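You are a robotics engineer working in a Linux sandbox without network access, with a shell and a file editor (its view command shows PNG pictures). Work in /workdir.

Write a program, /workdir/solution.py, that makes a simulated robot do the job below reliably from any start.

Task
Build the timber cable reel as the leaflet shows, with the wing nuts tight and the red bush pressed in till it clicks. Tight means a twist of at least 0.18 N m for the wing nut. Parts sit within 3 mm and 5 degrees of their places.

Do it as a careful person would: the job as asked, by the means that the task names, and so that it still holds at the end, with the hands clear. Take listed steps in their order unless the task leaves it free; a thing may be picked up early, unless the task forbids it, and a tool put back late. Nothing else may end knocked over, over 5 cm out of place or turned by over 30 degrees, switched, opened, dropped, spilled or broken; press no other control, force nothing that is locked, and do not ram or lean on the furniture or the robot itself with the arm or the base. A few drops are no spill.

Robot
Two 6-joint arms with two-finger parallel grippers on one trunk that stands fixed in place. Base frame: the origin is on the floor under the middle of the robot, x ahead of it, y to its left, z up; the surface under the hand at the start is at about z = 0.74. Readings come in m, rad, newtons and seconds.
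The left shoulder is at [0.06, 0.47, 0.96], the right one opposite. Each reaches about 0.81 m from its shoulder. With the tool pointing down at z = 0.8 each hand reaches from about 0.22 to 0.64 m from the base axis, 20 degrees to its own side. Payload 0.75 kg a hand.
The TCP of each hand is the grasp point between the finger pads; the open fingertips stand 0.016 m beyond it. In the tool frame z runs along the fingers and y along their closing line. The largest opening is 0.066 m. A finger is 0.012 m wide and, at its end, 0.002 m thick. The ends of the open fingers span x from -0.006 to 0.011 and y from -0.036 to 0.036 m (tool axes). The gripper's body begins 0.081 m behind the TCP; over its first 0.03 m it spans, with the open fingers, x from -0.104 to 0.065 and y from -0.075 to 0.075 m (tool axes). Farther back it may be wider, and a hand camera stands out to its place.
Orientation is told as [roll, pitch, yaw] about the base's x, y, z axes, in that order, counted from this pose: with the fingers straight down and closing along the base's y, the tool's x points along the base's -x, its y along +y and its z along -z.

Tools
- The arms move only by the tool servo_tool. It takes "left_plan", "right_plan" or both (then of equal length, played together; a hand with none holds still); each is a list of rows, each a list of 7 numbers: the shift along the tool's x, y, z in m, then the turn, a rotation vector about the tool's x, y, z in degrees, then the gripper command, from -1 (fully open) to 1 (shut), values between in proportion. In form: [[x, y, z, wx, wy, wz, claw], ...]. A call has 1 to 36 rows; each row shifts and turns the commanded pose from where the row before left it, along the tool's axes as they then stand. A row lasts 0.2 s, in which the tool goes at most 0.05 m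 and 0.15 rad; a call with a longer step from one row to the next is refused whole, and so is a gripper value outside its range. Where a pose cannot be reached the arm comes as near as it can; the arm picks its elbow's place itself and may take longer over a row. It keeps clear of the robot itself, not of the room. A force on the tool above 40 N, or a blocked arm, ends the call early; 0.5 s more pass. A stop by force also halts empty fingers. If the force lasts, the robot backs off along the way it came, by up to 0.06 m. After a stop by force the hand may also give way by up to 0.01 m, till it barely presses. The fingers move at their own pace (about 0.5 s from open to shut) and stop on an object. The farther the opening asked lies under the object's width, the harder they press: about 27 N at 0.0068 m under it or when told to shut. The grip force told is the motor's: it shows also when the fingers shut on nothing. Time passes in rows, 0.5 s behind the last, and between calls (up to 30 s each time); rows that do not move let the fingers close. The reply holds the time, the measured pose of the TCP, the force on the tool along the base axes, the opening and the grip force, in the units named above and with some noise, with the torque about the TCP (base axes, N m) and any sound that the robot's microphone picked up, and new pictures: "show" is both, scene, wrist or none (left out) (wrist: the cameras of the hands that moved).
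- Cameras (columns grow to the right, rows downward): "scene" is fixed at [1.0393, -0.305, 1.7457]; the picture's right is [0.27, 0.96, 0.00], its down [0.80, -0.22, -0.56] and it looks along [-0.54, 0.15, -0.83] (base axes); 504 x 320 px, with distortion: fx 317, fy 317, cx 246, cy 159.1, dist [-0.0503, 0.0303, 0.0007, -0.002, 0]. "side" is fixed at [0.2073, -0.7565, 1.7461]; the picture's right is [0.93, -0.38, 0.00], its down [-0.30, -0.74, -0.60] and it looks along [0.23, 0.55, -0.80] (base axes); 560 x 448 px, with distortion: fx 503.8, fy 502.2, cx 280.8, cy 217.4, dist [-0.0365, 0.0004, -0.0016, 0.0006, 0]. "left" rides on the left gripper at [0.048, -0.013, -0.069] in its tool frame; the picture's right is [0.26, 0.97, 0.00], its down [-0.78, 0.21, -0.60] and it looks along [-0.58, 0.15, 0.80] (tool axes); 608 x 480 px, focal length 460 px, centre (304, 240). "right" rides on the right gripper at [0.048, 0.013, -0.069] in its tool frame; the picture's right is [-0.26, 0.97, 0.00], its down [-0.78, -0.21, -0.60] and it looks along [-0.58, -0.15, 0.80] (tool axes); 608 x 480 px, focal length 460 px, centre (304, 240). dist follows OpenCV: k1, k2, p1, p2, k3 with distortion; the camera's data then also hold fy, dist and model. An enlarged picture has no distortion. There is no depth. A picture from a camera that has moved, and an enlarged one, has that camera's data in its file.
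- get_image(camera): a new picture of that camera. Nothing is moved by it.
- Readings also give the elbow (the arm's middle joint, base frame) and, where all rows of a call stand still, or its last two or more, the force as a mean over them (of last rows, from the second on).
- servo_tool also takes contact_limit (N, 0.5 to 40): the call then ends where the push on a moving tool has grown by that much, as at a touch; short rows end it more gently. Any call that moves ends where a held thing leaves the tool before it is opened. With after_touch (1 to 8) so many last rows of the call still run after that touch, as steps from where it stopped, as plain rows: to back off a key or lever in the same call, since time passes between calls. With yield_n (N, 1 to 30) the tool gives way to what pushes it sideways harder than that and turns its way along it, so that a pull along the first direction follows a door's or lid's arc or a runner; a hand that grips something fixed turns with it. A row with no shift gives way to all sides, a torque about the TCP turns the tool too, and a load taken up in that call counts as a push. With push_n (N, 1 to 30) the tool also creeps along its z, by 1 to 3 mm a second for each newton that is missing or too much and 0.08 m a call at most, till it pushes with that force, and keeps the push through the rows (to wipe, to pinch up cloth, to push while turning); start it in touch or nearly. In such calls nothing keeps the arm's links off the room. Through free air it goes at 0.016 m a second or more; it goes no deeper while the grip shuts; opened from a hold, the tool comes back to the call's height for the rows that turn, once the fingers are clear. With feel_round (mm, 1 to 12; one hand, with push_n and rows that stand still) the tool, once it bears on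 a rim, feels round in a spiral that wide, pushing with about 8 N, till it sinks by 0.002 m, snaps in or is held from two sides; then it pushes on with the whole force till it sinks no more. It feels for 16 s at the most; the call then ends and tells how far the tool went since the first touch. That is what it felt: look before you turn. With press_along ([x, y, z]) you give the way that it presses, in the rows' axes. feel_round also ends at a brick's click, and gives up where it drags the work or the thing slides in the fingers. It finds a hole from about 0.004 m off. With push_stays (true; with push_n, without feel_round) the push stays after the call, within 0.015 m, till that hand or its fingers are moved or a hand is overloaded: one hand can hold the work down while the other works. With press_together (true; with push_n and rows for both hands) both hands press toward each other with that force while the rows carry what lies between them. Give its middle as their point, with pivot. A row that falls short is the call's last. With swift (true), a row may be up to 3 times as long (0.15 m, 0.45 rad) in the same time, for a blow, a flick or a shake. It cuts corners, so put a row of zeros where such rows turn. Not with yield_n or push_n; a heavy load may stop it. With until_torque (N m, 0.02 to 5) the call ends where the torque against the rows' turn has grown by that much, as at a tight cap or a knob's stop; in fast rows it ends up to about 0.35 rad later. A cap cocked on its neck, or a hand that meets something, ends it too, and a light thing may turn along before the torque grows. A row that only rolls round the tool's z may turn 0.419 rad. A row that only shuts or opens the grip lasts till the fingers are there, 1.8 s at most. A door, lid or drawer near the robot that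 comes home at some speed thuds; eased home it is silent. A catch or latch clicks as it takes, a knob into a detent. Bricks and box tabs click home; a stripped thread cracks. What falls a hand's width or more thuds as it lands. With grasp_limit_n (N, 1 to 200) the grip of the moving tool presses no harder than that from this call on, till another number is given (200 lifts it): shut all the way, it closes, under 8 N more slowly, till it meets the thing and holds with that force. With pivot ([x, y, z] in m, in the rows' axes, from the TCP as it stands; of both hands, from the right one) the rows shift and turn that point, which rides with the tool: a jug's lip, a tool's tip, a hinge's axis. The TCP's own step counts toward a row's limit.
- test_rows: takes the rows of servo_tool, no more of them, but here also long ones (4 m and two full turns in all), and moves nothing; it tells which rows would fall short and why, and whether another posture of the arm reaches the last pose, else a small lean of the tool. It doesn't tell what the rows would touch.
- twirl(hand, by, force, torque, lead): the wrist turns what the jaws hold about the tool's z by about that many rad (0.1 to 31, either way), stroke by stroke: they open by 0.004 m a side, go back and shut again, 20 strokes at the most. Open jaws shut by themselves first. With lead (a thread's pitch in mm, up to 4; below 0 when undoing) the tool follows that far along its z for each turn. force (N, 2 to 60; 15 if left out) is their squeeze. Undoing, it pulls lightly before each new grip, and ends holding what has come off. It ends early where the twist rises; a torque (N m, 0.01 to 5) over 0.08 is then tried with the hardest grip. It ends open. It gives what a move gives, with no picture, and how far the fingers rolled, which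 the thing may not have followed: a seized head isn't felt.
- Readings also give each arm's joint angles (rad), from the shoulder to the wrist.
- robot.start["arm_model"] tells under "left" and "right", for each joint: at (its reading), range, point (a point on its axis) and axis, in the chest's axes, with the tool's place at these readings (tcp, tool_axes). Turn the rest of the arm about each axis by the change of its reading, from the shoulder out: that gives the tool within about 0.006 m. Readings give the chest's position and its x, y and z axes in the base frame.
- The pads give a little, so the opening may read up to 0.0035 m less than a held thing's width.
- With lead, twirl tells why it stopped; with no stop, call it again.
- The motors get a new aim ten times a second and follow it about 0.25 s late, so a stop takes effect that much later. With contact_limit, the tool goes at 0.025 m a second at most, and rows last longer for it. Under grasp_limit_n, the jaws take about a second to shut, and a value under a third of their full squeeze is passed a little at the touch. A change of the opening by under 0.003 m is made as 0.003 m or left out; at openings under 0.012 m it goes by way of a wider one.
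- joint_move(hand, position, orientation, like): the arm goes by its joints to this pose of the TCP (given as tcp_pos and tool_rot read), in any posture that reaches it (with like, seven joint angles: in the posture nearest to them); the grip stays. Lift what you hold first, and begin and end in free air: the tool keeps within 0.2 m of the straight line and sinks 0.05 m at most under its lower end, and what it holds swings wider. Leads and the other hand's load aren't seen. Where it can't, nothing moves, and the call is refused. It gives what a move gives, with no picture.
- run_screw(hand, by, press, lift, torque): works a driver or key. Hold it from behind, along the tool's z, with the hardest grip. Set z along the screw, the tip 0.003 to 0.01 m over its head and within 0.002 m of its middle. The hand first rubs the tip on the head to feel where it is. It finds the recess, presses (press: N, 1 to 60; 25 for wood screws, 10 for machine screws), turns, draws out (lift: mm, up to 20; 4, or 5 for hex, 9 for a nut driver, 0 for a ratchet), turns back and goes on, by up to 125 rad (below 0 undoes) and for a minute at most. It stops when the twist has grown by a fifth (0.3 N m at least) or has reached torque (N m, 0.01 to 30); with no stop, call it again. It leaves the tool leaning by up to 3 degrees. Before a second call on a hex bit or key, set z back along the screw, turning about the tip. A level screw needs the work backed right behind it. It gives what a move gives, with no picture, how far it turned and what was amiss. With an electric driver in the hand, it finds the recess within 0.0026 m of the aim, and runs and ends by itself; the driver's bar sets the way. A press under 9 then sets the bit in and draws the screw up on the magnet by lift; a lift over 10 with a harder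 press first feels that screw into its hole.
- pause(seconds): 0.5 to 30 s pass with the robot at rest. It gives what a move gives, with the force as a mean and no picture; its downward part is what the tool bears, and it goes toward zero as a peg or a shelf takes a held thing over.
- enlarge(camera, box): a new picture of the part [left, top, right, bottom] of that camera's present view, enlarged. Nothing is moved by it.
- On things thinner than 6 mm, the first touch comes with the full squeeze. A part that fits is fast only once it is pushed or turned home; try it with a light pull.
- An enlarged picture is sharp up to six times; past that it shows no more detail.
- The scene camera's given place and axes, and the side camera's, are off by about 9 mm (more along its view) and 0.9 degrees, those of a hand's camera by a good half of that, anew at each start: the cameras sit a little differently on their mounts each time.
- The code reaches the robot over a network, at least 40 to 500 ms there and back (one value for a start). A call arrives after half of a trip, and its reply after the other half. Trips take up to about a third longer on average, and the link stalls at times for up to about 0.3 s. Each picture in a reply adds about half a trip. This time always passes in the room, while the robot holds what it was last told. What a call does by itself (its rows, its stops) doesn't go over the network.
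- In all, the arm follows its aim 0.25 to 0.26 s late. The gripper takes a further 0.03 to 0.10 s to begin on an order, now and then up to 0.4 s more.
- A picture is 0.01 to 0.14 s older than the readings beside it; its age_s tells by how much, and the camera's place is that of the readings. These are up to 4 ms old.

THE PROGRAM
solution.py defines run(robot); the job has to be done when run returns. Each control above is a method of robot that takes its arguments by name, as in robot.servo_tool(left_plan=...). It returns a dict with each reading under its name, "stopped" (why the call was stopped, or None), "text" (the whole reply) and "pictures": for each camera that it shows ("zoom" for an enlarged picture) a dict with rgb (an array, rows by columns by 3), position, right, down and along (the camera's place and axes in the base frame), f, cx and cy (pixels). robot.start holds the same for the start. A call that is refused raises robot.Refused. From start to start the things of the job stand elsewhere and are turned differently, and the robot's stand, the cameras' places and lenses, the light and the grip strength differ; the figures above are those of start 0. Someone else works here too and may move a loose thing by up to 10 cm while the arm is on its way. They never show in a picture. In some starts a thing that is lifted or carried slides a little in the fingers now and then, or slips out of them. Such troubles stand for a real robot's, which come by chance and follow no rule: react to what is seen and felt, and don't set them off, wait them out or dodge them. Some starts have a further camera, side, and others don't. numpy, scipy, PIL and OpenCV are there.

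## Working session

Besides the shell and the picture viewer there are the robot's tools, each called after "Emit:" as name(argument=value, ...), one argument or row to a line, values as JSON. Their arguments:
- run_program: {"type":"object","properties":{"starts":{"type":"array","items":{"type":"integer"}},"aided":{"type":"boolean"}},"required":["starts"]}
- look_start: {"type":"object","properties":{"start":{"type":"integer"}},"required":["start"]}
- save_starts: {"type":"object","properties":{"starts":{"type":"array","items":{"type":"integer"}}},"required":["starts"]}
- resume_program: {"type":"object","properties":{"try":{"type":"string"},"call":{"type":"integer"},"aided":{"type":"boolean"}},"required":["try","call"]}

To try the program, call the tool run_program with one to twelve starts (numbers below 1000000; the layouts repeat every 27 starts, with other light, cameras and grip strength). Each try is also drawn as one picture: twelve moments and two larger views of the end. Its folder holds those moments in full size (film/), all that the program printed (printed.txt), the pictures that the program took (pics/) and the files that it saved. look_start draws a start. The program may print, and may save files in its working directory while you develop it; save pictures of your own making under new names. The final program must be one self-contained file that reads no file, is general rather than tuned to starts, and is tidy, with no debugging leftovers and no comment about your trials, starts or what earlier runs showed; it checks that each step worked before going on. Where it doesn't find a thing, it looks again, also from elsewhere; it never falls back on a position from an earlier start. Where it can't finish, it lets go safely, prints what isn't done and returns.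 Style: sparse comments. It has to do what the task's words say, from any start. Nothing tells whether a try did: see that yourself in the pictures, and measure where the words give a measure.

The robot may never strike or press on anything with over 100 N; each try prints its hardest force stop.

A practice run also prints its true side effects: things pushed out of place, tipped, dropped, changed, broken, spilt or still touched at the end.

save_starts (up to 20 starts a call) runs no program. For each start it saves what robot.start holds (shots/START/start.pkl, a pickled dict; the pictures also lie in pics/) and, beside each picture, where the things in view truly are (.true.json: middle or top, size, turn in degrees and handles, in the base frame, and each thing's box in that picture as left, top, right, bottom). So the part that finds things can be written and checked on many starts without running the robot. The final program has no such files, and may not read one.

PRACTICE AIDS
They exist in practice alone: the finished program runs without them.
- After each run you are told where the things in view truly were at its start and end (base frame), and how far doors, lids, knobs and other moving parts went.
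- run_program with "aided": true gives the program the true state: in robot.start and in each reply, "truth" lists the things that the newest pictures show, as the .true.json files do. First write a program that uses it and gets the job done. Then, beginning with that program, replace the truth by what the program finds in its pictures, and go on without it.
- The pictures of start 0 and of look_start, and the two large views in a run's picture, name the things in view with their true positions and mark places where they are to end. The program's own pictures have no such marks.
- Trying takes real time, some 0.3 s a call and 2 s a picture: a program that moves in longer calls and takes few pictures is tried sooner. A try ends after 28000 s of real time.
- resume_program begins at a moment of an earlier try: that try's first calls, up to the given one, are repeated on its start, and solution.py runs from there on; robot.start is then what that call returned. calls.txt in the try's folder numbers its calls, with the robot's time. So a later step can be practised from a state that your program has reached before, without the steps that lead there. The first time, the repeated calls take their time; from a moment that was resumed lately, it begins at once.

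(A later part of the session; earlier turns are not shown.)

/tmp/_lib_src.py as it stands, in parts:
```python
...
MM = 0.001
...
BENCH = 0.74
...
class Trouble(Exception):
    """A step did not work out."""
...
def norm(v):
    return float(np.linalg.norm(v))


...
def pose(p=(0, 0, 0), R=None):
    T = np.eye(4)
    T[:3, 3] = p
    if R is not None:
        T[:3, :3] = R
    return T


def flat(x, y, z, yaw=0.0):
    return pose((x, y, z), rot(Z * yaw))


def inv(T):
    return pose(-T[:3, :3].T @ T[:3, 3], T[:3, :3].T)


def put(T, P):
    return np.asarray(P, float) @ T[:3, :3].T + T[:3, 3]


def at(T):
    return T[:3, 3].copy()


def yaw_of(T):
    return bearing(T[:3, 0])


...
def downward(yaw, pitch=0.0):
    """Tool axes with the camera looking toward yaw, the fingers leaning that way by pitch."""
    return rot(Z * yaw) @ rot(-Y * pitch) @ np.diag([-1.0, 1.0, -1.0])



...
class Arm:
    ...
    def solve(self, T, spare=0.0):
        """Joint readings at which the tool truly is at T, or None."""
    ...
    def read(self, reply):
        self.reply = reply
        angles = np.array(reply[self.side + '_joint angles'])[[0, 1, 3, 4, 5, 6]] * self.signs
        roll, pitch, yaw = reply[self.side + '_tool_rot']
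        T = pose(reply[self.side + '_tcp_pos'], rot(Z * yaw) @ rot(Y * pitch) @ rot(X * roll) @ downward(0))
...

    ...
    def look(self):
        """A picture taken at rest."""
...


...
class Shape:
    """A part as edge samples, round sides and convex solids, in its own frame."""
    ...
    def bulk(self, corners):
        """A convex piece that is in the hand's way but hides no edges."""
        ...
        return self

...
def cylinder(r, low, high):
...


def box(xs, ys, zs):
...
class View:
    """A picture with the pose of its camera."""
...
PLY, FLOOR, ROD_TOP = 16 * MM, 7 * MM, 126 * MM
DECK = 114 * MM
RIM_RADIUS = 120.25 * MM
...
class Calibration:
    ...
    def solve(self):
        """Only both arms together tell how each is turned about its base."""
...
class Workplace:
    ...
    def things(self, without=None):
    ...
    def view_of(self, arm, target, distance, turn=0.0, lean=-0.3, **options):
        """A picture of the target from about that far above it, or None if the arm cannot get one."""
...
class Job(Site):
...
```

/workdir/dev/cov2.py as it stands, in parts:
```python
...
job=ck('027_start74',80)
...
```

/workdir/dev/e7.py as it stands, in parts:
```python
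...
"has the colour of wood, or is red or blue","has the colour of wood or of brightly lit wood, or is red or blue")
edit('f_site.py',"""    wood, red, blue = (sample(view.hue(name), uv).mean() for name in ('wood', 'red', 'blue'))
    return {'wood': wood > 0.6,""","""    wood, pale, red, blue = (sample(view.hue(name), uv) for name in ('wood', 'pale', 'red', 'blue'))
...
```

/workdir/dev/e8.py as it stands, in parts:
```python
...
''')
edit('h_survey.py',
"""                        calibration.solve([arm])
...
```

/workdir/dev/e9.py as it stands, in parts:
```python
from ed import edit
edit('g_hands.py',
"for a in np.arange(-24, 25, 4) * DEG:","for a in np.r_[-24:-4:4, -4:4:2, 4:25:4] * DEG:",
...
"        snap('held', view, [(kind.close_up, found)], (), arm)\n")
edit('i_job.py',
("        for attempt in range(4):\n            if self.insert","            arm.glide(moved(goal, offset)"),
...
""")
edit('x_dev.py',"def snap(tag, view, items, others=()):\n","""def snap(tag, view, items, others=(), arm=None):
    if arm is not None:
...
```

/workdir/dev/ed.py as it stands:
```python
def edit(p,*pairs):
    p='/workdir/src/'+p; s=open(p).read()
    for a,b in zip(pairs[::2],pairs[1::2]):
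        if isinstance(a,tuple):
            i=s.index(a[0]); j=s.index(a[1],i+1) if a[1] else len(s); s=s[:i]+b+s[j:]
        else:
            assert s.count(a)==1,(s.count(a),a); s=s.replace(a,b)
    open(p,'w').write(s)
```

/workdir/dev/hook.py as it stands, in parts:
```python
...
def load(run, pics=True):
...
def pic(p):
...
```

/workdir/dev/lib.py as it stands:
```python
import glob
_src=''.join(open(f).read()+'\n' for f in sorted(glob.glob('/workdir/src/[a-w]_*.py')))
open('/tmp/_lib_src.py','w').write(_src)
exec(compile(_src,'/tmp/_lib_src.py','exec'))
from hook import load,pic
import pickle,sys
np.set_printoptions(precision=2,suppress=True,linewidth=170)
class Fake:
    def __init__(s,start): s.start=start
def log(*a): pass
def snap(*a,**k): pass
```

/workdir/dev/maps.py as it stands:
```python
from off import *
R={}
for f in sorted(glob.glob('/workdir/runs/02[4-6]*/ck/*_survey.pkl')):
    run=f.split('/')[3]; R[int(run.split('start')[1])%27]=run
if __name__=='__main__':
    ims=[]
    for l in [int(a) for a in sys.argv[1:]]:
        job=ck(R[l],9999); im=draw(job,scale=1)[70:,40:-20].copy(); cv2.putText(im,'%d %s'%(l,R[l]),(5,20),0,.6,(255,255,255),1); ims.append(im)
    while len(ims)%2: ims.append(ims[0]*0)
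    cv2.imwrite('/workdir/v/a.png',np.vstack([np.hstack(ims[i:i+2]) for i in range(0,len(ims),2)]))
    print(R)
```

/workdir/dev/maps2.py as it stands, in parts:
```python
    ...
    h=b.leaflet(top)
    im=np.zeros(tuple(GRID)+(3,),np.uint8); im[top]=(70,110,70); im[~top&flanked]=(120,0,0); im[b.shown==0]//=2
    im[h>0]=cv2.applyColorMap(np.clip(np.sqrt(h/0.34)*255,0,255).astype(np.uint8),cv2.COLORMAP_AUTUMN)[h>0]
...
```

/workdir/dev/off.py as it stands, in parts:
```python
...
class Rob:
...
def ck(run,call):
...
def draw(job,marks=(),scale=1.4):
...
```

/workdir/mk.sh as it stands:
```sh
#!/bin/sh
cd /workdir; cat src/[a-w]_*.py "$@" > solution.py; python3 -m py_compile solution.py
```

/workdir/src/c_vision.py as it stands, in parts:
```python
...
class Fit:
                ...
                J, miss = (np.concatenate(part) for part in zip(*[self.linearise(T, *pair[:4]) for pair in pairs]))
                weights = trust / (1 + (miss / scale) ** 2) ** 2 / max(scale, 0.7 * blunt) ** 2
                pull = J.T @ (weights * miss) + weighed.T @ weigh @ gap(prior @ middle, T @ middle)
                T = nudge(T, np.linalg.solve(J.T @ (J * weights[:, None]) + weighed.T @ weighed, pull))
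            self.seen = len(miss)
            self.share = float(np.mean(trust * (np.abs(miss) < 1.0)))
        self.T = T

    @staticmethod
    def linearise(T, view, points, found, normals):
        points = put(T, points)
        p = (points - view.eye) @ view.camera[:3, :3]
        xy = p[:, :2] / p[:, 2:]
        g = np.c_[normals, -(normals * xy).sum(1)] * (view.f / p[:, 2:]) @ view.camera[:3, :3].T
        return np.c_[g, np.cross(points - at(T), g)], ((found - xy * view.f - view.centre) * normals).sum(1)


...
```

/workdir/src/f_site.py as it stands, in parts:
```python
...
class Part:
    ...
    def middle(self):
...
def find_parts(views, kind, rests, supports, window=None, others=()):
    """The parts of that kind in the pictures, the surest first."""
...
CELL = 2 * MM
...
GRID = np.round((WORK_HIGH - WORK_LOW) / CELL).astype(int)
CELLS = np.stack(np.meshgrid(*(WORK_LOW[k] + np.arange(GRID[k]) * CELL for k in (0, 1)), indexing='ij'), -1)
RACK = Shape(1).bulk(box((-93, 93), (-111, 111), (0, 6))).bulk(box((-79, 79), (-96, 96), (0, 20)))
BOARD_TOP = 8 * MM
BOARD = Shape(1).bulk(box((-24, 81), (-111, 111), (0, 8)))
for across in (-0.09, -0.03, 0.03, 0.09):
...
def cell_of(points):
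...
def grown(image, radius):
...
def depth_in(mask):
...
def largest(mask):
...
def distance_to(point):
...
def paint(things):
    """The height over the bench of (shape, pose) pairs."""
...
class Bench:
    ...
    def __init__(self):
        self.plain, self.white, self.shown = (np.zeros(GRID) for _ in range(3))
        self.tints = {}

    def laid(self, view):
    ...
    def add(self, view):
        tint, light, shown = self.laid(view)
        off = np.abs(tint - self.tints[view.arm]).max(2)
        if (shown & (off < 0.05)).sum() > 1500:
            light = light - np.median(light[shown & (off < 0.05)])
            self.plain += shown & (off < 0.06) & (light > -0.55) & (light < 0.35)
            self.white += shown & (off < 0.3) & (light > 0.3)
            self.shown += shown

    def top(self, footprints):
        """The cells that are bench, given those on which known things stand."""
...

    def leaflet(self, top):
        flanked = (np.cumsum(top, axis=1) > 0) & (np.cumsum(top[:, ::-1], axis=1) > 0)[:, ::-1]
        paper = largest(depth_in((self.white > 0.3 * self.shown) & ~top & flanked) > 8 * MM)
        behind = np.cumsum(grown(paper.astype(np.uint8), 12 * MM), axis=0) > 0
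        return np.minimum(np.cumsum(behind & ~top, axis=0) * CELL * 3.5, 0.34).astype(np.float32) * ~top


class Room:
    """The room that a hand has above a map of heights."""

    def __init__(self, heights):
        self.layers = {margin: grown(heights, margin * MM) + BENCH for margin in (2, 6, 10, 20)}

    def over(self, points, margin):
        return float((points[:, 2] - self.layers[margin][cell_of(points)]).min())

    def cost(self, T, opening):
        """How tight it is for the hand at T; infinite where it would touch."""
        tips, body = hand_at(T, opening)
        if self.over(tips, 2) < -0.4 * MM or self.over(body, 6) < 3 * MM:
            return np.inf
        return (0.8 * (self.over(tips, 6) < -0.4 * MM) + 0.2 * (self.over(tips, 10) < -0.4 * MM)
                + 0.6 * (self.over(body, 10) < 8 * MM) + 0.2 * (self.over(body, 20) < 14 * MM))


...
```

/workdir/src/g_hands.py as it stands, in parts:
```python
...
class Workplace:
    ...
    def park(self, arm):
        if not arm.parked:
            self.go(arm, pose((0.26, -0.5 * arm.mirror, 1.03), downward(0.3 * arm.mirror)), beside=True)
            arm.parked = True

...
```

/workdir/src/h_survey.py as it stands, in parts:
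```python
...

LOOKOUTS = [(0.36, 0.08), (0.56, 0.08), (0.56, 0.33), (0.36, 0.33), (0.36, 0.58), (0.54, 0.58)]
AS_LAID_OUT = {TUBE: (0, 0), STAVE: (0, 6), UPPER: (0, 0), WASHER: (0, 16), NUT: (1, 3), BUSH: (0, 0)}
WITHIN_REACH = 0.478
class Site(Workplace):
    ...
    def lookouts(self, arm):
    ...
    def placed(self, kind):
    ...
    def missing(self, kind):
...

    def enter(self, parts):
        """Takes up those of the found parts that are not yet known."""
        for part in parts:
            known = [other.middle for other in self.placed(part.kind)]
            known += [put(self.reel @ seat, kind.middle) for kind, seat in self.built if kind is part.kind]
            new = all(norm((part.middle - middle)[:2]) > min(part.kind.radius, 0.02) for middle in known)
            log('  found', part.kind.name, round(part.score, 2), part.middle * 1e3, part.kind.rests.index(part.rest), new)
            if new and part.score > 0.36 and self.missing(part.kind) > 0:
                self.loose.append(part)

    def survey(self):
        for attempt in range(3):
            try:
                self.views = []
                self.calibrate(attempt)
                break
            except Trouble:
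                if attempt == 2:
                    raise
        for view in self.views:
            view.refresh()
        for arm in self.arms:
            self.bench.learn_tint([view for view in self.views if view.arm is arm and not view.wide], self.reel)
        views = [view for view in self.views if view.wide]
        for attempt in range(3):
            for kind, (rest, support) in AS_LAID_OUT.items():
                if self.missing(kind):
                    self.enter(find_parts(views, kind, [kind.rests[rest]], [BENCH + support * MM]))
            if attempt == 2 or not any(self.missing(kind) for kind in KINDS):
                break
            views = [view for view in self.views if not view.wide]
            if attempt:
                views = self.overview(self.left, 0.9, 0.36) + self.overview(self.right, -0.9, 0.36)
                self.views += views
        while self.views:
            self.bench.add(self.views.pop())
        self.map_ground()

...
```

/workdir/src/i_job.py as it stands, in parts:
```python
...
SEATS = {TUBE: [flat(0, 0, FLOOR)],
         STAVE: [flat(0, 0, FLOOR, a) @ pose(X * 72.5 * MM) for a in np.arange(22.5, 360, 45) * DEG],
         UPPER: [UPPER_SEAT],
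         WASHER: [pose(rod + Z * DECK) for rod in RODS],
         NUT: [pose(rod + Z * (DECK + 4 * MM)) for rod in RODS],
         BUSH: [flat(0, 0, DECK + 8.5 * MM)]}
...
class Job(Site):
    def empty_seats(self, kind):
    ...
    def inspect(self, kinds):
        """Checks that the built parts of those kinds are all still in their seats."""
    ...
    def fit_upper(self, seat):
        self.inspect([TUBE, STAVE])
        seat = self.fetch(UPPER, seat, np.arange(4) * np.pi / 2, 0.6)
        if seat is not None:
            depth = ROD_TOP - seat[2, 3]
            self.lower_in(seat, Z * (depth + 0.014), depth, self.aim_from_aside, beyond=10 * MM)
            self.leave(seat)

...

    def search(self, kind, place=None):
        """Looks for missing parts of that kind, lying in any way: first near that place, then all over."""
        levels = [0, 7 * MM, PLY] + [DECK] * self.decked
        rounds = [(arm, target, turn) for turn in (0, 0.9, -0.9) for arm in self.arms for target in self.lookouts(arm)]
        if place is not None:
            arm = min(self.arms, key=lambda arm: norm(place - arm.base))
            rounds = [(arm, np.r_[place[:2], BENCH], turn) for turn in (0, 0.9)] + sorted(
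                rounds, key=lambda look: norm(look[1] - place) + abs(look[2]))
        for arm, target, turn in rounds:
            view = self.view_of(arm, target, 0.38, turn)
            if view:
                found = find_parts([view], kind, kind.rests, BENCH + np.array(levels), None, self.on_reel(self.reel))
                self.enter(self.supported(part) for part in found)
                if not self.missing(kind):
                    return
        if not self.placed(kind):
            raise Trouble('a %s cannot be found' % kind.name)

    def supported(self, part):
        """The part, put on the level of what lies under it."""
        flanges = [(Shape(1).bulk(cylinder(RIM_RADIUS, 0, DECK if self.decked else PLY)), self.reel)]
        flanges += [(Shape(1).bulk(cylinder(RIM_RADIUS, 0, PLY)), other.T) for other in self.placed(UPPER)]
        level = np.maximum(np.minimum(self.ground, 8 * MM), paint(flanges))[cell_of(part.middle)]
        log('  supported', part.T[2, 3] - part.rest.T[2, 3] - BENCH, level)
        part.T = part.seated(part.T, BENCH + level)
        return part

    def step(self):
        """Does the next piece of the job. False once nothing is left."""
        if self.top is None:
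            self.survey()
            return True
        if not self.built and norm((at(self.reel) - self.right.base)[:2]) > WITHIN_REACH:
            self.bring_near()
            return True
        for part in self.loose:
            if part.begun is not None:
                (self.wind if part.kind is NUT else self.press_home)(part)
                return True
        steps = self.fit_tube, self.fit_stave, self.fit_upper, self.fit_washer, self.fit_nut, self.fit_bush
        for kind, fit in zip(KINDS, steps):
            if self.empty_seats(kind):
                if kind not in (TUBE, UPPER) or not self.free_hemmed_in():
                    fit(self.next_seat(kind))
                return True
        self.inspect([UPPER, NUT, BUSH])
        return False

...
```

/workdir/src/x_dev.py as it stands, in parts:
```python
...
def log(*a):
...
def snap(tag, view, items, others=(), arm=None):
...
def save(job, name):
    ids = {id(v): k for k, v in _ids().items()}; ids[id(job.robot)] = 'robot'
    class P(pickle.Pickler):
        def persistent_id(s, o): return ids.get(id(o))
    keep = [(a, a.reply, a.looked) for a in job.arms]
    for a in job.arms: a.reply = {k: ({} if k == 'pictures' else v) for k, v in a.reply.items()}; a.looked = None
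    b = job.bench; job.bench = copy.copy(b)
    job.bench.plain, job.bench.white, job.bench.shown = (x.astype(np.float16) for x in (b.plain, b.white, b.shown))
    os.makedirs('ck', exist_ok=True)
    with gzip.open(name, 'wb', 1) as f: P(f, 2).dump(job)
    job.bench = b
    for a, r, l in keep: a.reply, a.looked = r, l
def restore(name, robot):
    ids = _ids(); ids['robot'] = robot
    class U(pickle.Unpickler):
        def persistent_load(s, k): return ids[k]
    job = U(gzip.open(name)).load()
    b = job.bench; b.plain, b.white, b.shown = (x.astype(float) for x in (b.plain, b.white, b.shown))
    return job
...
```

View /workdir/v/a.png

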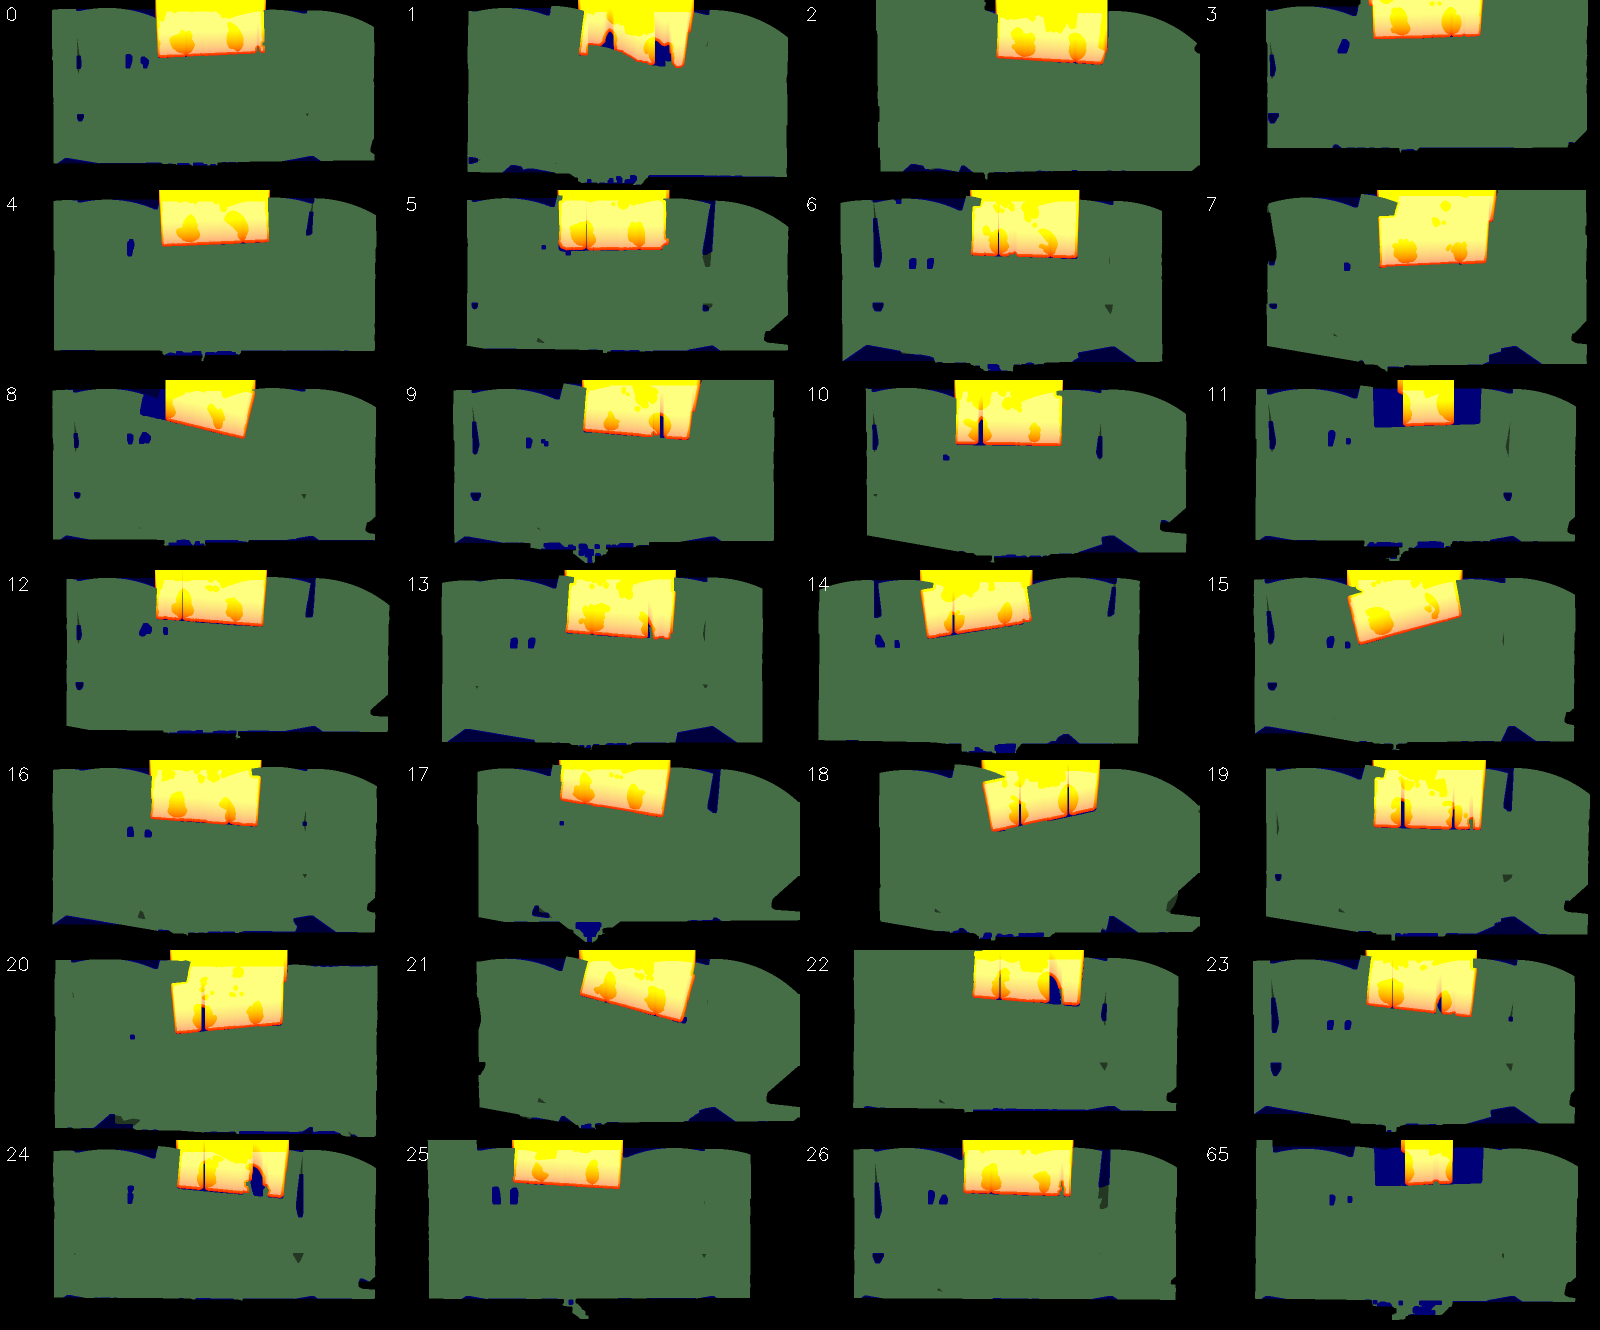

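View /workdir/start0/pics/000_side.png

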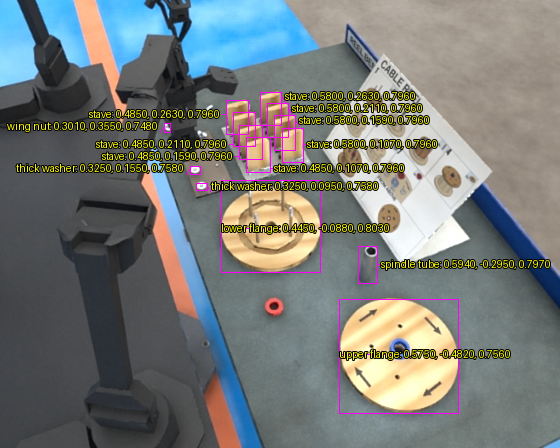

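```bash
cd /workdir/dev; cat > /tmp/e2.py <<'E'
from ed import edit
edit('f_site.py',
'''        self.plain, self.white, self.shown = (np.zeros(GRID) for _ in range(3))
        self.tints = {}
''','''        self.plain, self.tints = np.zeros(GRID), {}
''',
'''            self.white += shown & (off < 0.3) & (light > 0.3)
            self.shown += shown
''','',
('    def leaflet(','        return np.minimum(np.cumsum(behind'),
'''    @staticmethod
    def leaflet(top):
        """The leaflet leans back from the front of the large notch that it hides in the bench top."""
        flanked = (np.cumsum(top, axis=1) > 0) & (np.cumsum(top[:, ::-1], axis=1) > 0)[:, ::-1]
        notch = largest(depth_in(~top & flanked & (CELLS[..., 0] > 0.4)) > 30 * MM)
        behind = np.cumsum(grown(notch.astype(np.uint8), 46 * MM), axis=0) > 0
''')
edit('x_dev.py',
'''    job.bench.plain, job.bench.white, job.bench.shown = (x.astype(np.float16) for x in (b.plain, b.white, b.shown))''','''    job.bench.plain = b.plain.astype(np.float16)''',
'''b.plain, b.white, b.shown = (x.astype(float) for x in (b.plain, b.white, b.shown))''','''b.plain = b.plain.astype(float)''')
edit('h_survey.py',
('LOOKOUTS = ','AS_LAID_OUT'),'''LOOKOUTS = [(0.52, 0.22), (0.44, 0.16), (0.24, 0.16), (0.2, 0.34), (0.28, 0.4), (0.44, 0.4), (0.48, 0.58), (0.36, 0.58)]
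''',
('    def enter(','    def survey('),
'''    def is_new(self, part):
        known = [other.middle for other in self.placed(part.kind)]
        known += [put(self.reel @ seat, kind.middle) for kind, seat in self.built if kind is part.kind]
        return all(norm((part.middle - middle)[:2]) > min(part.kind.radius, 0.02) for middle in known)

    def enter(self, parts):
        """Takes up those of the found parts that are not yet known."""
        for part in parts:
            log('  found', part.kind.name, round(part.score, 2), part.middle * 1e3, part.kind.rests.index(part.rest), self.is_new(part))
            if self.is_new(part) and part.score > 0.36 and self.missing(part.kind) > 0:
                self.loose.append(part)

''')
edit('i_job.py',
'''        self.inspect([TUBE, STAVE])
''','''        if all(part.support < BENCH + 0.05 for part in self.placed(UPPER)):
            self.inspect([TUBE, STAVE])
''',
('    def search(','    def step('),
'''    def search(self, kind, place=None):
        """Looks for missing parts of that kind, lying in any way: first near that place, then all over."""
        levels = BENCH + np.array([0, FLOOR, PLY] + [DECK] * self.decked + [SEATS[kind][0][2, 3]] * (kind is UPPER))
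        rounds = [(arm, target, turn) for turn in (0, 0.9, -0.9) for arm in self.arms for target in self.lookouts(arm)]
        if place is not None:
            arm = min(self.arms, key=lambda arm: norm(place - arm.base))
            rounds = [(arm, np.r_[place[:2], BENCH + self.heights()[cell_of(place)] / 2], turn) for turn in (0, 0.9)] + sorted(
                rounds, key=lambda look: norm(look[1] - place) + abs(look[2]))
        tried = []
        for arm, target, turn in rounds:
            view = self.view_of(arm, target, 0.38, turn)
            for part in find_parts([view], kind, kind.rests, levels, None, self.things()) if view else []:
                if self.is_new(part) and sum(norm(part.middle - middle) < 0.012 for middle in tried) < 2:
                    tried.append(part.middle)
                    self.enter(self.look_closer(part, 0.6 * (-1) ** len(tried)))
                    if not self.missing(kind):
                        return
        if not self.placed(kind):
            raise Trouble('a %s cannot be found' % kind.name)

    def supports(self, part):
        """The levels on which the part may lie, where it is."""
        discs = [(self.reel, DECK if self.decked else PLY)] + [(other.T, PLY) for other in self.placed(UPPER)]
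        heights = np.maximum(self.ground, paint([(Shape(1).bulk(cylinder(RIM_RADIUS, 0, top)), T) for T, top in discs]))
        levels = set(np.round(heights[self.top & (distance_to(part.middle) < 0.012)] / (2 * MM)) * 2)
        levels |= {RACK_FLOOR / MM} if RACK_TOP / MM in levels else set()
        levels |= {seat[2, 3] / MM for seat in self.seats_near(part, 0.025)}
        return BENCH + np.array(sorted(levels)) * MM

    def seats_near(self, part, reach):
        return [seat for seat in self.empty_seats(part.kind) if norm((at(self.reel @ seat) - part.middle)[:2]) < reach]

    def look_closer(self, rough, turn):
        """What a picture from close by shows of a part that was seen from afar."""
        kind, reach = rough.kind, rough.kind.radius + 0.03
        arms = sorted(self.arms, key=lambda arm: norm(rough.middle - arm.base))
        view = next(filter(None, (self.view_of(arm, rough.middle, 0.17 + kind.radius, turn) for arm in arms)), None)
        window = rough.middle[:2] - reach, rough.middle[:2] + reach
        found = find_parts([view], kind, kind.rests, self.supports(rough), window, self.things()) if view else []
        log('  closer', kind.name, round(rough.score, 2), rough.middle * 1e3, self.supports(rough) * 1e3, [(round(p.score, 2), p.middle * 1e3) for p in found])
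        if view: snap('closer', view, [(kind.shape, p.T) for p in found[:2]])
        found = [part for part in found if norm((part.middle - rough.middle)[:2]) < 0.02
                 and (np.abs(self.supports(part) - part.support) < 3 * MM).any()]
        for part in found:
            # What stands on a rod or has clicked home is not to be pulled at.
            if part.rest is kind.rests[0] and (kind is NUT or kind is BUSH and self.right.clicked):
                for seat in self.seats_near(part, 0.012):
                    part.begun = flat(*at(seat), yaw_of(inv(self.reel) @ part.T))
        return found[:1]

''')
edit('f_site.py','''RACK = Shape(1).bulk(box((-93, 93), (-111, 111), (0, 6))).bulk(box((-79, 79), (-96, 96), (0, 20)))
BOARD_TOP = 8 * MM
''','''RACK_FLOOR, RACK_TOP, BOARD_TOP = 6 * MM, 20 * MM, 8 * MM
RACK = Shape(1).bulk(box((-93, 93), (-111, 111), (0, 6))).bulk(box((-79, 79), (-96, 96), (0, 20)))
''')
E
PYTHONPATH=. python3 /tmp/e2.py && cd .. && ./mk.sh src/x_dev.py; cd dev; sed -i 's/^    paper = .*$/    paper=np.zeros(GRID,bool)/; s/; im\[b.shown==0\]\/\/=2//' maps2.py; python3 maps2.py; python3 -c "print(0.02/0.001, 0.006/0.001, 20*0.001/0.001)"; grep -n "clicked" ../src/*.py
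```

```text
20.0 6.0 20.0
../src/b_arm.py:35:        self.parked = self.clicked = False
../src/b_arm.py:133:        self.clicked |= 'snap' in heard or 'click' in heard
../src/i_job.py:277:            bush, self.right.clicked = self.right.part, False
../src/i_job.py:286:        if not arm.clicked:
../src/i_job.py:301:                if arm.clicked or not going or arm.tool[2, 3] < goal[2, 3] - 5 * MM:
../src/i_job.py:305:            if not arm.clicked:
../src/i_job.py:358:            # What stands on a rod or has clicked home is not to be pulled at.
../src/i_job.py:359:            if part.rest is kind.rests[0] and (kind is NUT or kind is BUSH and self.right.clicked):
```

View /workdir/v/a.png

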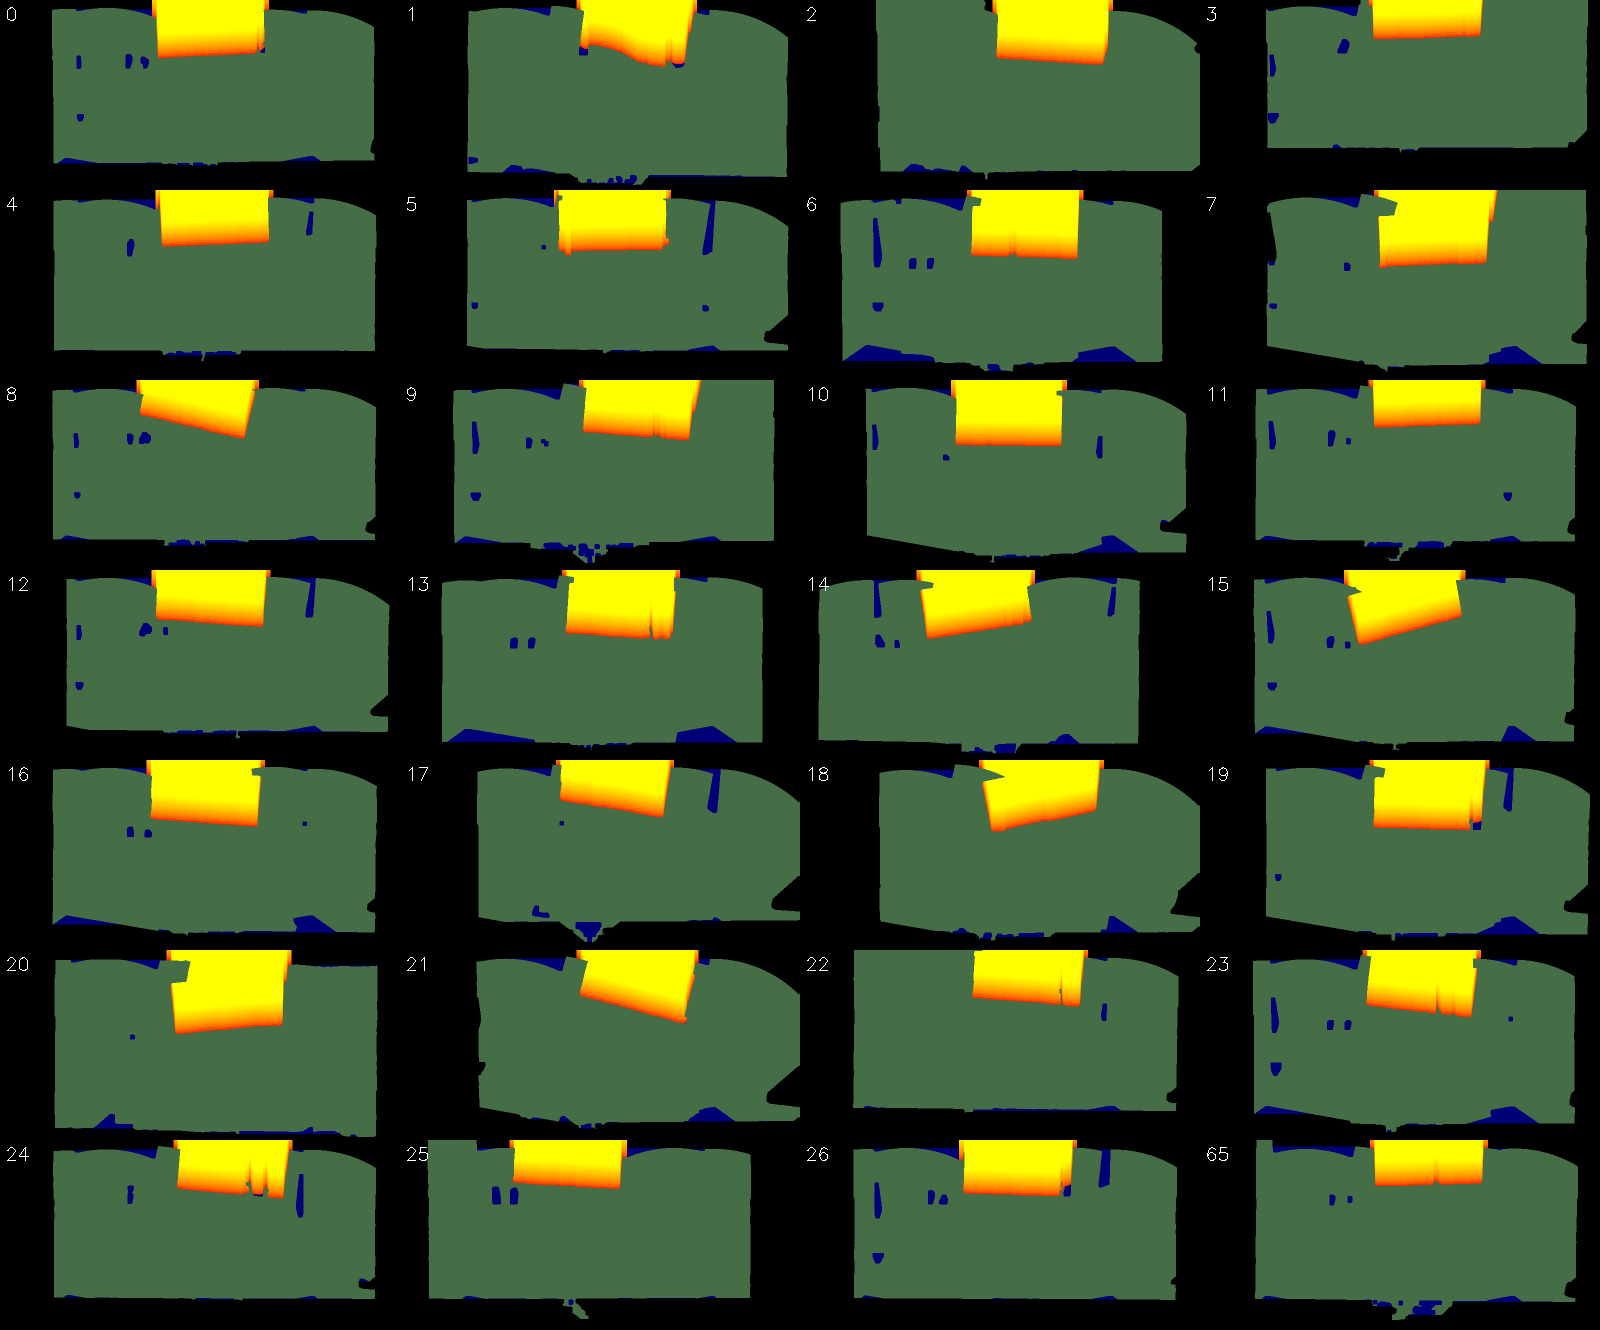

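```bash
cd /workdir/dev; cat > /tmp/e3.py <<'E'
from ed import edit
edit('f_site.py',
('        notch = largest(depth_in(~top','\n\nclass Room'),
'''        core = largest(depth_in(~top & flanked & (CELLS[..., 0] > 0.4)) > 30 * MM).astype(np.uint8)
        if core.any():
            cv2.fillConvexPoly(core, cv2.convexHull(cv2.findNonZero(core)), 1)
        notch = (grown(core, 28 * MM) > 0) | (grown(core, 46 * MM) > 0) & ~top
        return np.minimum(np.cumsum(np.cumsum(notch, axis=0) > 0, axis=0) * CELL * 3.5, 0.34).astype(np.float32) * (notch | ~top)
''')
edit('g_hands.py','''pose((0.26, -0.5 * arm.mirror, 1.03), downward(0.3 * arm.mirror))''','''pose((0.24, -0.56 * arm.mirror, 1.03), downward(0.3 * arm.mirror))''')
E
PYTHONPATH=. python3 /tmp/e3.py && cd .. && ./mk.sh src/x_dev.py; cd dev; python3 maps2.py; python3 - <<'E'
from off import *
j=Job(Rob())
for a in j.arms:
    for p in ((.26,.5),(.24,.56),(.2,.62)): print(a.solve(pose((p[0], -p[1] * a.mirror, 1.03), downward(0.3 * a.mirror))),a.limits.T if p[0]==.2 else '')
E
ls ../keep/027_start57 | head -20; ls ../keep/027_start57/film
```

```text
[-0.15 -0.52  2.16  0.    1.5  -0.45] 
[-0.46 -0.52  2.16  0.    1.5  -0.76] 
[-0.82 -0.51  2.15  0.    1.5  -1.12] [[-3.05 -1.82  0.03 -3.05 -1.83 -3.05]
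 [ 3.05  1.22  3.11  3.05  2.2   3.05]]
[ 0.15 -0.52  2.16  0.    1.5   0.45] 
[ 0.46 -0.52  2.16  0.    1.5   0.76] 
[ 0.82 -0.51  2.15  0.    1.5   1.12] [[-3.05 -1.82  0.03 -3.05 -1.83 -3.05]
 [ 3.05  1.22  3.11  3.05  2.2   3.05]]
calls.txt
ck
dbg.txt
film
film.png
held.pkl
log.pkl
pics
printed.txt
snaps
snaps.pkl
solution.py
00_0s.png
01_58s.png
02_106s.png
03_204s.png
04_315s.png
05_487s.png
06_674s.png
07_922s.png
08_1136s.png
09_1398s.png
10_1633s.png
11_1929s.png
```

```bash
cd /workdir/dev; python3 - <<'E'
from ed import edit
edit('g_hands.py','''pose((0.24, -0.56 * arm.mirror, 1.03), downward(0.3 * arm.mirror))''','''pose((0.2, -0.62 * arm.mirror, 1.03), downward(0.0))''')
E
cd ..; ./mk.sh src/x_dev.py; cat dev/dry.py | head -60
```

```text
"""Kinematic dry run of the planner over survey checkpoints."""
from maps import *
import off,lib,multiprocessing,traceback
EV=[]
def _log(*a):
    if a[0] in('pick','set','TROUBLE','fetch','shift','site','drag'): EV.append(a)
lib.log=_log
def follow(s,path,**k):
    path=list(path); s.parked=False
    for q in path:
        if meets_trunk(s.chain(q)[0],s.opening or s._w): EV.append(('TRUNK',s.side,at(s.true(q))*1e3)); break
    if path: s.q=path[-1]
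    return True
Arm.follow=follow; Arm.send=lambda s,*a,**k:True; Arm._w=0.007
Arm.width=property(lambda s: s.opening if s.opening>0 else s._w)
Arm.twist=property(lambda s:0.0)
Arm.settle=lambda s,*a,**k:None
def dip(s,point,z,*a): s.q=s.dipped(point,z); return z
Arm.dip=dip
def press(s,goal,*a): s.glide(goal); return 0
Arm.press=press; Arm.touch_down=press
def roll(s,a,*x,**k): s.q=s.q+ROLL*a; return True
Arm.roll=roll; Arm.look=lambda s:True
_pick=Job.pick
def pick(s,arm,part,grasp): arm._w=grasp.width-1.5*MM; return _pick(s,arm,part,grasp)
Job.pick=pick
_drag=Job.drag
def drag(s,t): s.right._w=.007; return _drag(s,t)
Job.drag=drag
Job.see=lambda s,v,part,*a:part.T
Job.see_reel=lambda s,*a,**k:s.reel
Job.see_held=lambda s,arm,v:(None,None)
Job.confirm=lambda s,*a:None
Job.find_reel=lambda s:s.view_of(s.right,at(s.reel),.36)
def aside(s,seat):
    if s.view_of(s.left, at(s.reel) + Z * 0.07, 0.36, lean=0.6, beside=True) is None: EV.append(('NOASIDE',))
    return s.reel@seat@inv(s.right.held)
Job.aim_from_aside=aside
def start_nut(s,seat):
    arm=s.right; seats = [moved(seat, Z * THREAD) @ flat(0, 0, 0, turn) for turn in TURNS]
    seat = min(seats, key=lambda seat: abs(arm.unchain(s.reel @ seat @ inv(arm.held))[5] + FIRST_TURN / 2))
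    g=s.approach(seat,Z*.025); arm.line_up(g,at(arm.held)); return seat
Job.start_nut=start_nut
def wind(s,nut):
    arm=s.right; nut.T,arm.opening=s.reel@nut.begun,BY_WINGS.opening
    s.go(arm,s.by_wings(nut)@BACK); arm.glide(s.by_wings(nut)); arm.glide(arm.raised(arm.tool@BACK,0)); s.record(nut,moved(nut.begun,-Z*THREAD))
Job.wind=wind
Job.press_home=lambda s,b:s.record(b,b.begun)
def scatter(job,rng,kinds):
    for p in job.loose:
        if p.kind in kinds:
            h=job.heights(p); free=depth_in(job.top&(h==0))
            for _ in range(500):
                if p.kind is NUT: xy=np.array([rng.uniform(.24,.7),rng.uniform(-.5,.45)])
                else: xy=p.middle[:2]+heading(rng.uniform(0,7))[:2]*rng.uniform(.03,.1)
                if free[cell_of(xy)]>(p.rest.extent+2*MM) and min(norm(xy-a.base[:2]) for a in job.arms)<.68 and xy[0]>.23:
                    p.T=flat(*xy,BENCH,rng.uniform(0,7))@p.rest.T; break
def one(arg):
    l,seed=arg; del EV[:]; job=ck(R[l],9999); t=time.process_time()
    for a in job.arms: a.parked=False
```

View /workdir/v/a.png

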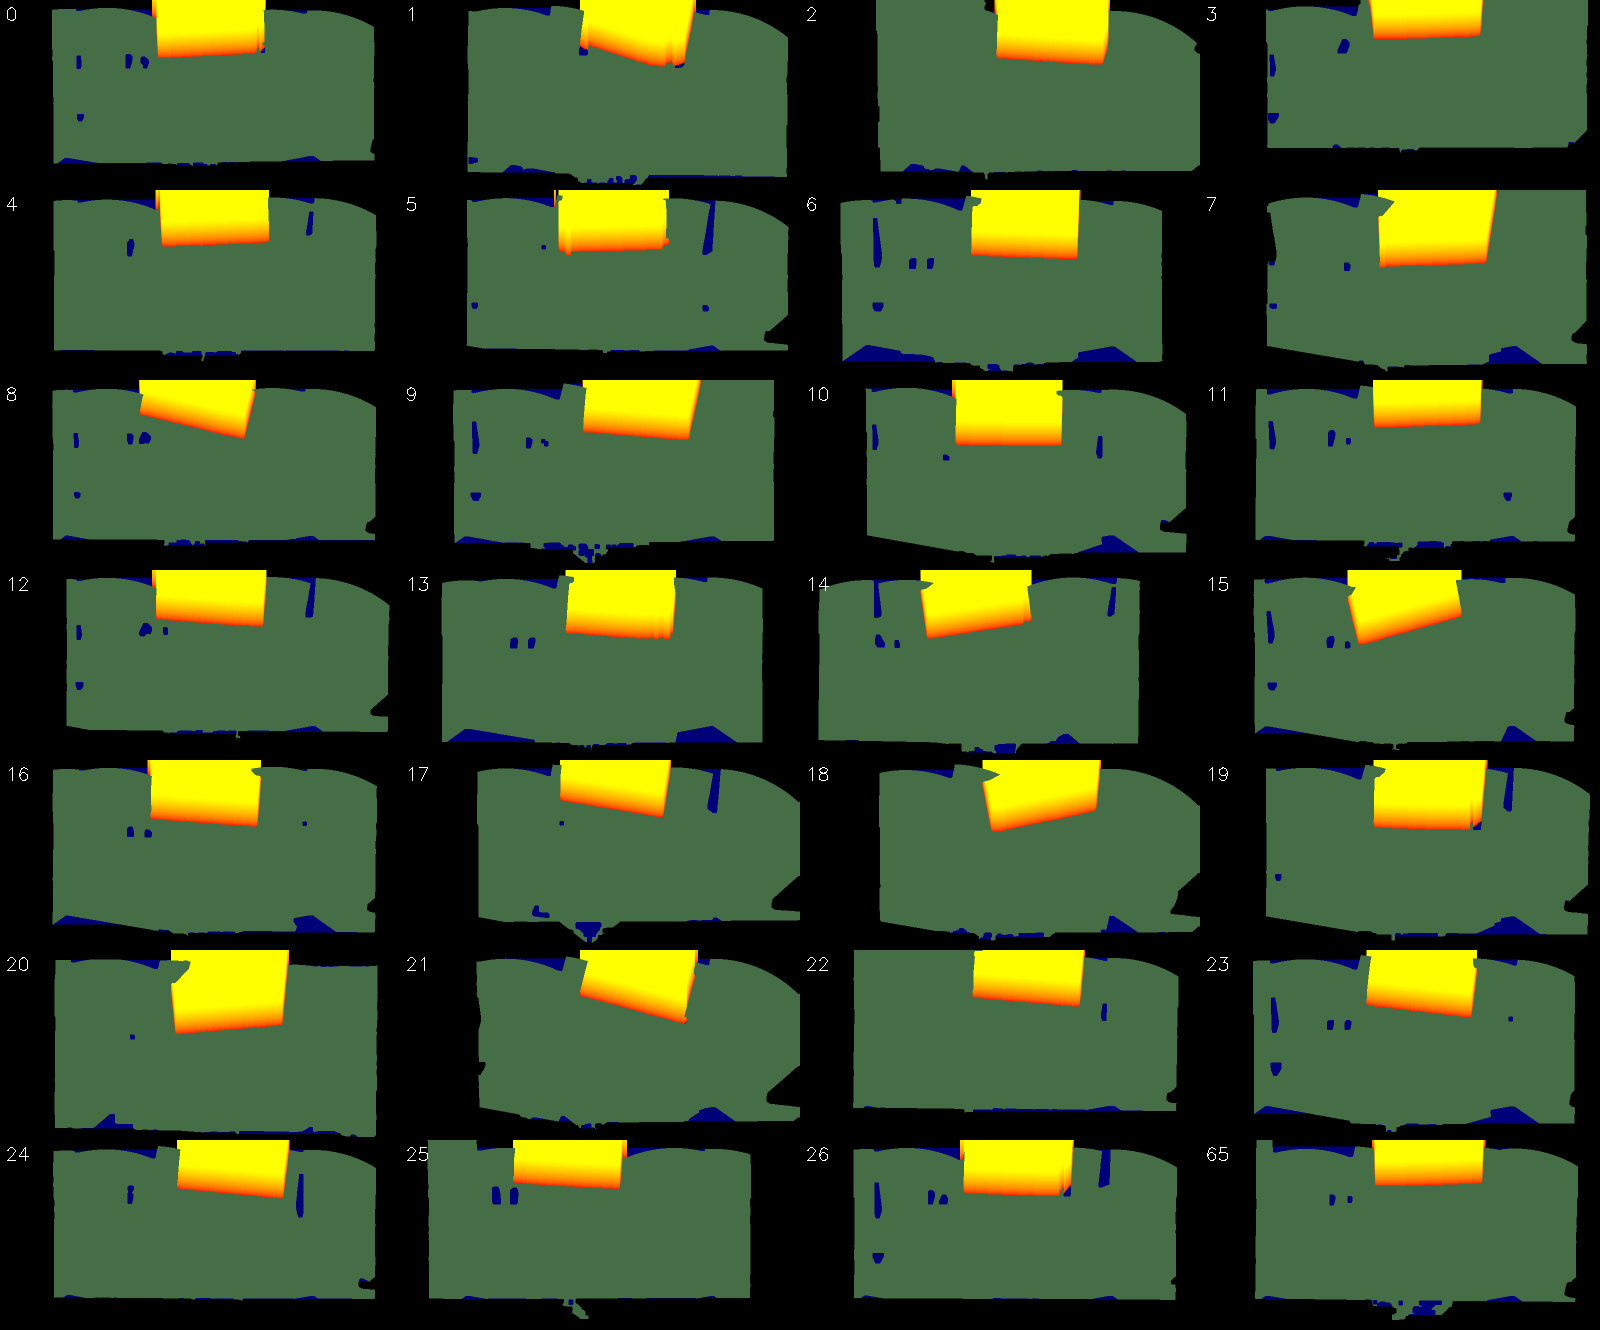

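```bash
cd /workdir/dev; sed -n 60,100p dry.py; timeout 500 python3 dry.py 0 5 17 2>&1 | tail -12 | cut -c1-220; python3 - <<'E'
from off import *
import lib
lib.log=lambda *a:print(*a)
L={n:r for n,_,k,r in load('/workdir/keep/027_start58')}
job=ck('027_start58',976)
for n in range(966,980):
    for side,p in L[n]['pictures'].items():
        if 'file' not in p: continue
        arm=getattr(job,side); arm.read(L[n]); v=View(pic(p),arm)
        job.view_of=lambda *a,**k:v
        found=find_parts([v],NUT,NUT.rests,BENCH+np.array([0,FLOOR,PLY,DECK]),None,job.things())
        print(n,side,[(round(p.score,2),p.middle*1e3,job.is_new(p)) for p in found])
        for p in found[:2]: print(job.look_closer(p,0))
E
```

```text
    for a in job.arms: a.parked=False
    if seed: scatter(job,np.random.default_rng(seed*100+l),(NUT,BUSH,TUBE) if seed%2==0 else (NUT,))
    err=None
    try:
        for i in range(90):
            if not job.step(): break
        else: raise Trouble('loop')
    except Exception as e:
        err=repr(e) if isinstance(e,Trouble) else traceback.format_exc()
        os.chdir('/tmp'); save(job,'/tmp/dry_%d_%d.pkl'%(l,seed))
    picks=[e for e in EV if e[0]=='pick']
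    out='%2d/%d built %2d picks %s cpu %.0f'%(l,seed,len(job.built),' '.join('%s%d'%(k.name[:2],sum(e[2]==k.name for e in picks)) for k in KINDS),time.process_time()-t)
    out+=' '+str([e for e in EV if e[0] in('TRUNK','NOASIDE')][:2] or '')
    if err: out+=' '+err+str([(p.kind.name[:4],np.round(p.middle[:2],3).tolist()) for p in job.loose if p.kind.name in err])
    if os.environ.get('V'): out+='\n'+'\n'.join(' '.join(map(str,e)) for e in EV)
    return out
if __name__=='__main__':
    seeds=[int(s) for s in sys.argv[1].split(',')]; ls=[int(a) for a in sys.argv[2:]] or sorted(R)
    with multiprocessing.Pool(2) as P:
        for o in P.imap(one,[(l,s) for s in seeds for l in ls]): print(o,flush=True)
 5/0 built 19 picks tu1 st16 up1 wa7 wi9 bu2 cpu 31 
17/0 built 17 picks tu1 st16 up1 wa6 wi7 bu0 cpu 25  Trouble('no hand can move the wing nut')[('wing', [0.632, -0.032])]
966 left []
978 right []
979 right []
```

```bash
cd /workdir/dev; cat why.py; python3 - <<'E'
from maps import *
job=ck(R[17],9999)
for p in job.loose:
    if p.kind is NUT: print(p.middle*1e3,p.T[:3,2],p.T[:3,0])
nut=min(job.placed(NUT),key=lambda p:norm(p.middle[:2]-(.632,-.032)))
cv2.imwrite('/workdir/v/a.png',draw(job,[nut.middle],2))
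print(R[17])
E
```

```text
from maps import *
import collections
def why(job,arm,room,T,op):
    q=arm.solve(T,-.035)
    if q is None: return 'solve'
    if any(meets_trunk(arm.chain(q)[0]@b,op,4*MM) for b in (np.eye(4),BACK)): return 'trunk'
    tips,body=hand_at(T,op)
    if room.over(tips,2)<-.4*MM: return 'tips'
    if room.over(body,6)<3*MM: return 'body'
    for n,U in (('back',T@BACK),('up',moved(T,Z*.035))):
        if arm.solve(U,-.035) is None: return n
    if room.cost(T@BACK,op)==np.inf: return 'backroom'
    return 'ok'
if __name__=='__main__':
  for a in sys.argv[1:]:
    job=restore('/tmp/dry_%s.pkl'%a,Rob())
    for p in [p for p in job.loose if p.kind is job.loose[0].kind or p.kind is NUT]:
      room=Room(job.heights(p)); print(a,p.kind.name,p.middle,[(round(norm((p.middle-arm.base)[:2]),2),dict(collections.Counter(why(job,arm,room,p.T@g.T,g.opening) for g in p.kind.grasps))) for arm in job.arms])
[476.26 -38.04 748.  ] [ 0.62 -0.78  0.  ] [-0.78 -0.62  0.  ]
[314.5  -72.24 748.  ] [ 0.38 -0.93  0.  ] [-0.93 -0.38  0.  ]
[491.92 248.92 748.  ] [-0.93  0.38  0.  ] [0.38 0.93 0.  ]
[632.05 -31.87 748.  ] [-1.   -0.05  0.  ] [-0.05  1.    0.  ]
025_start44
```

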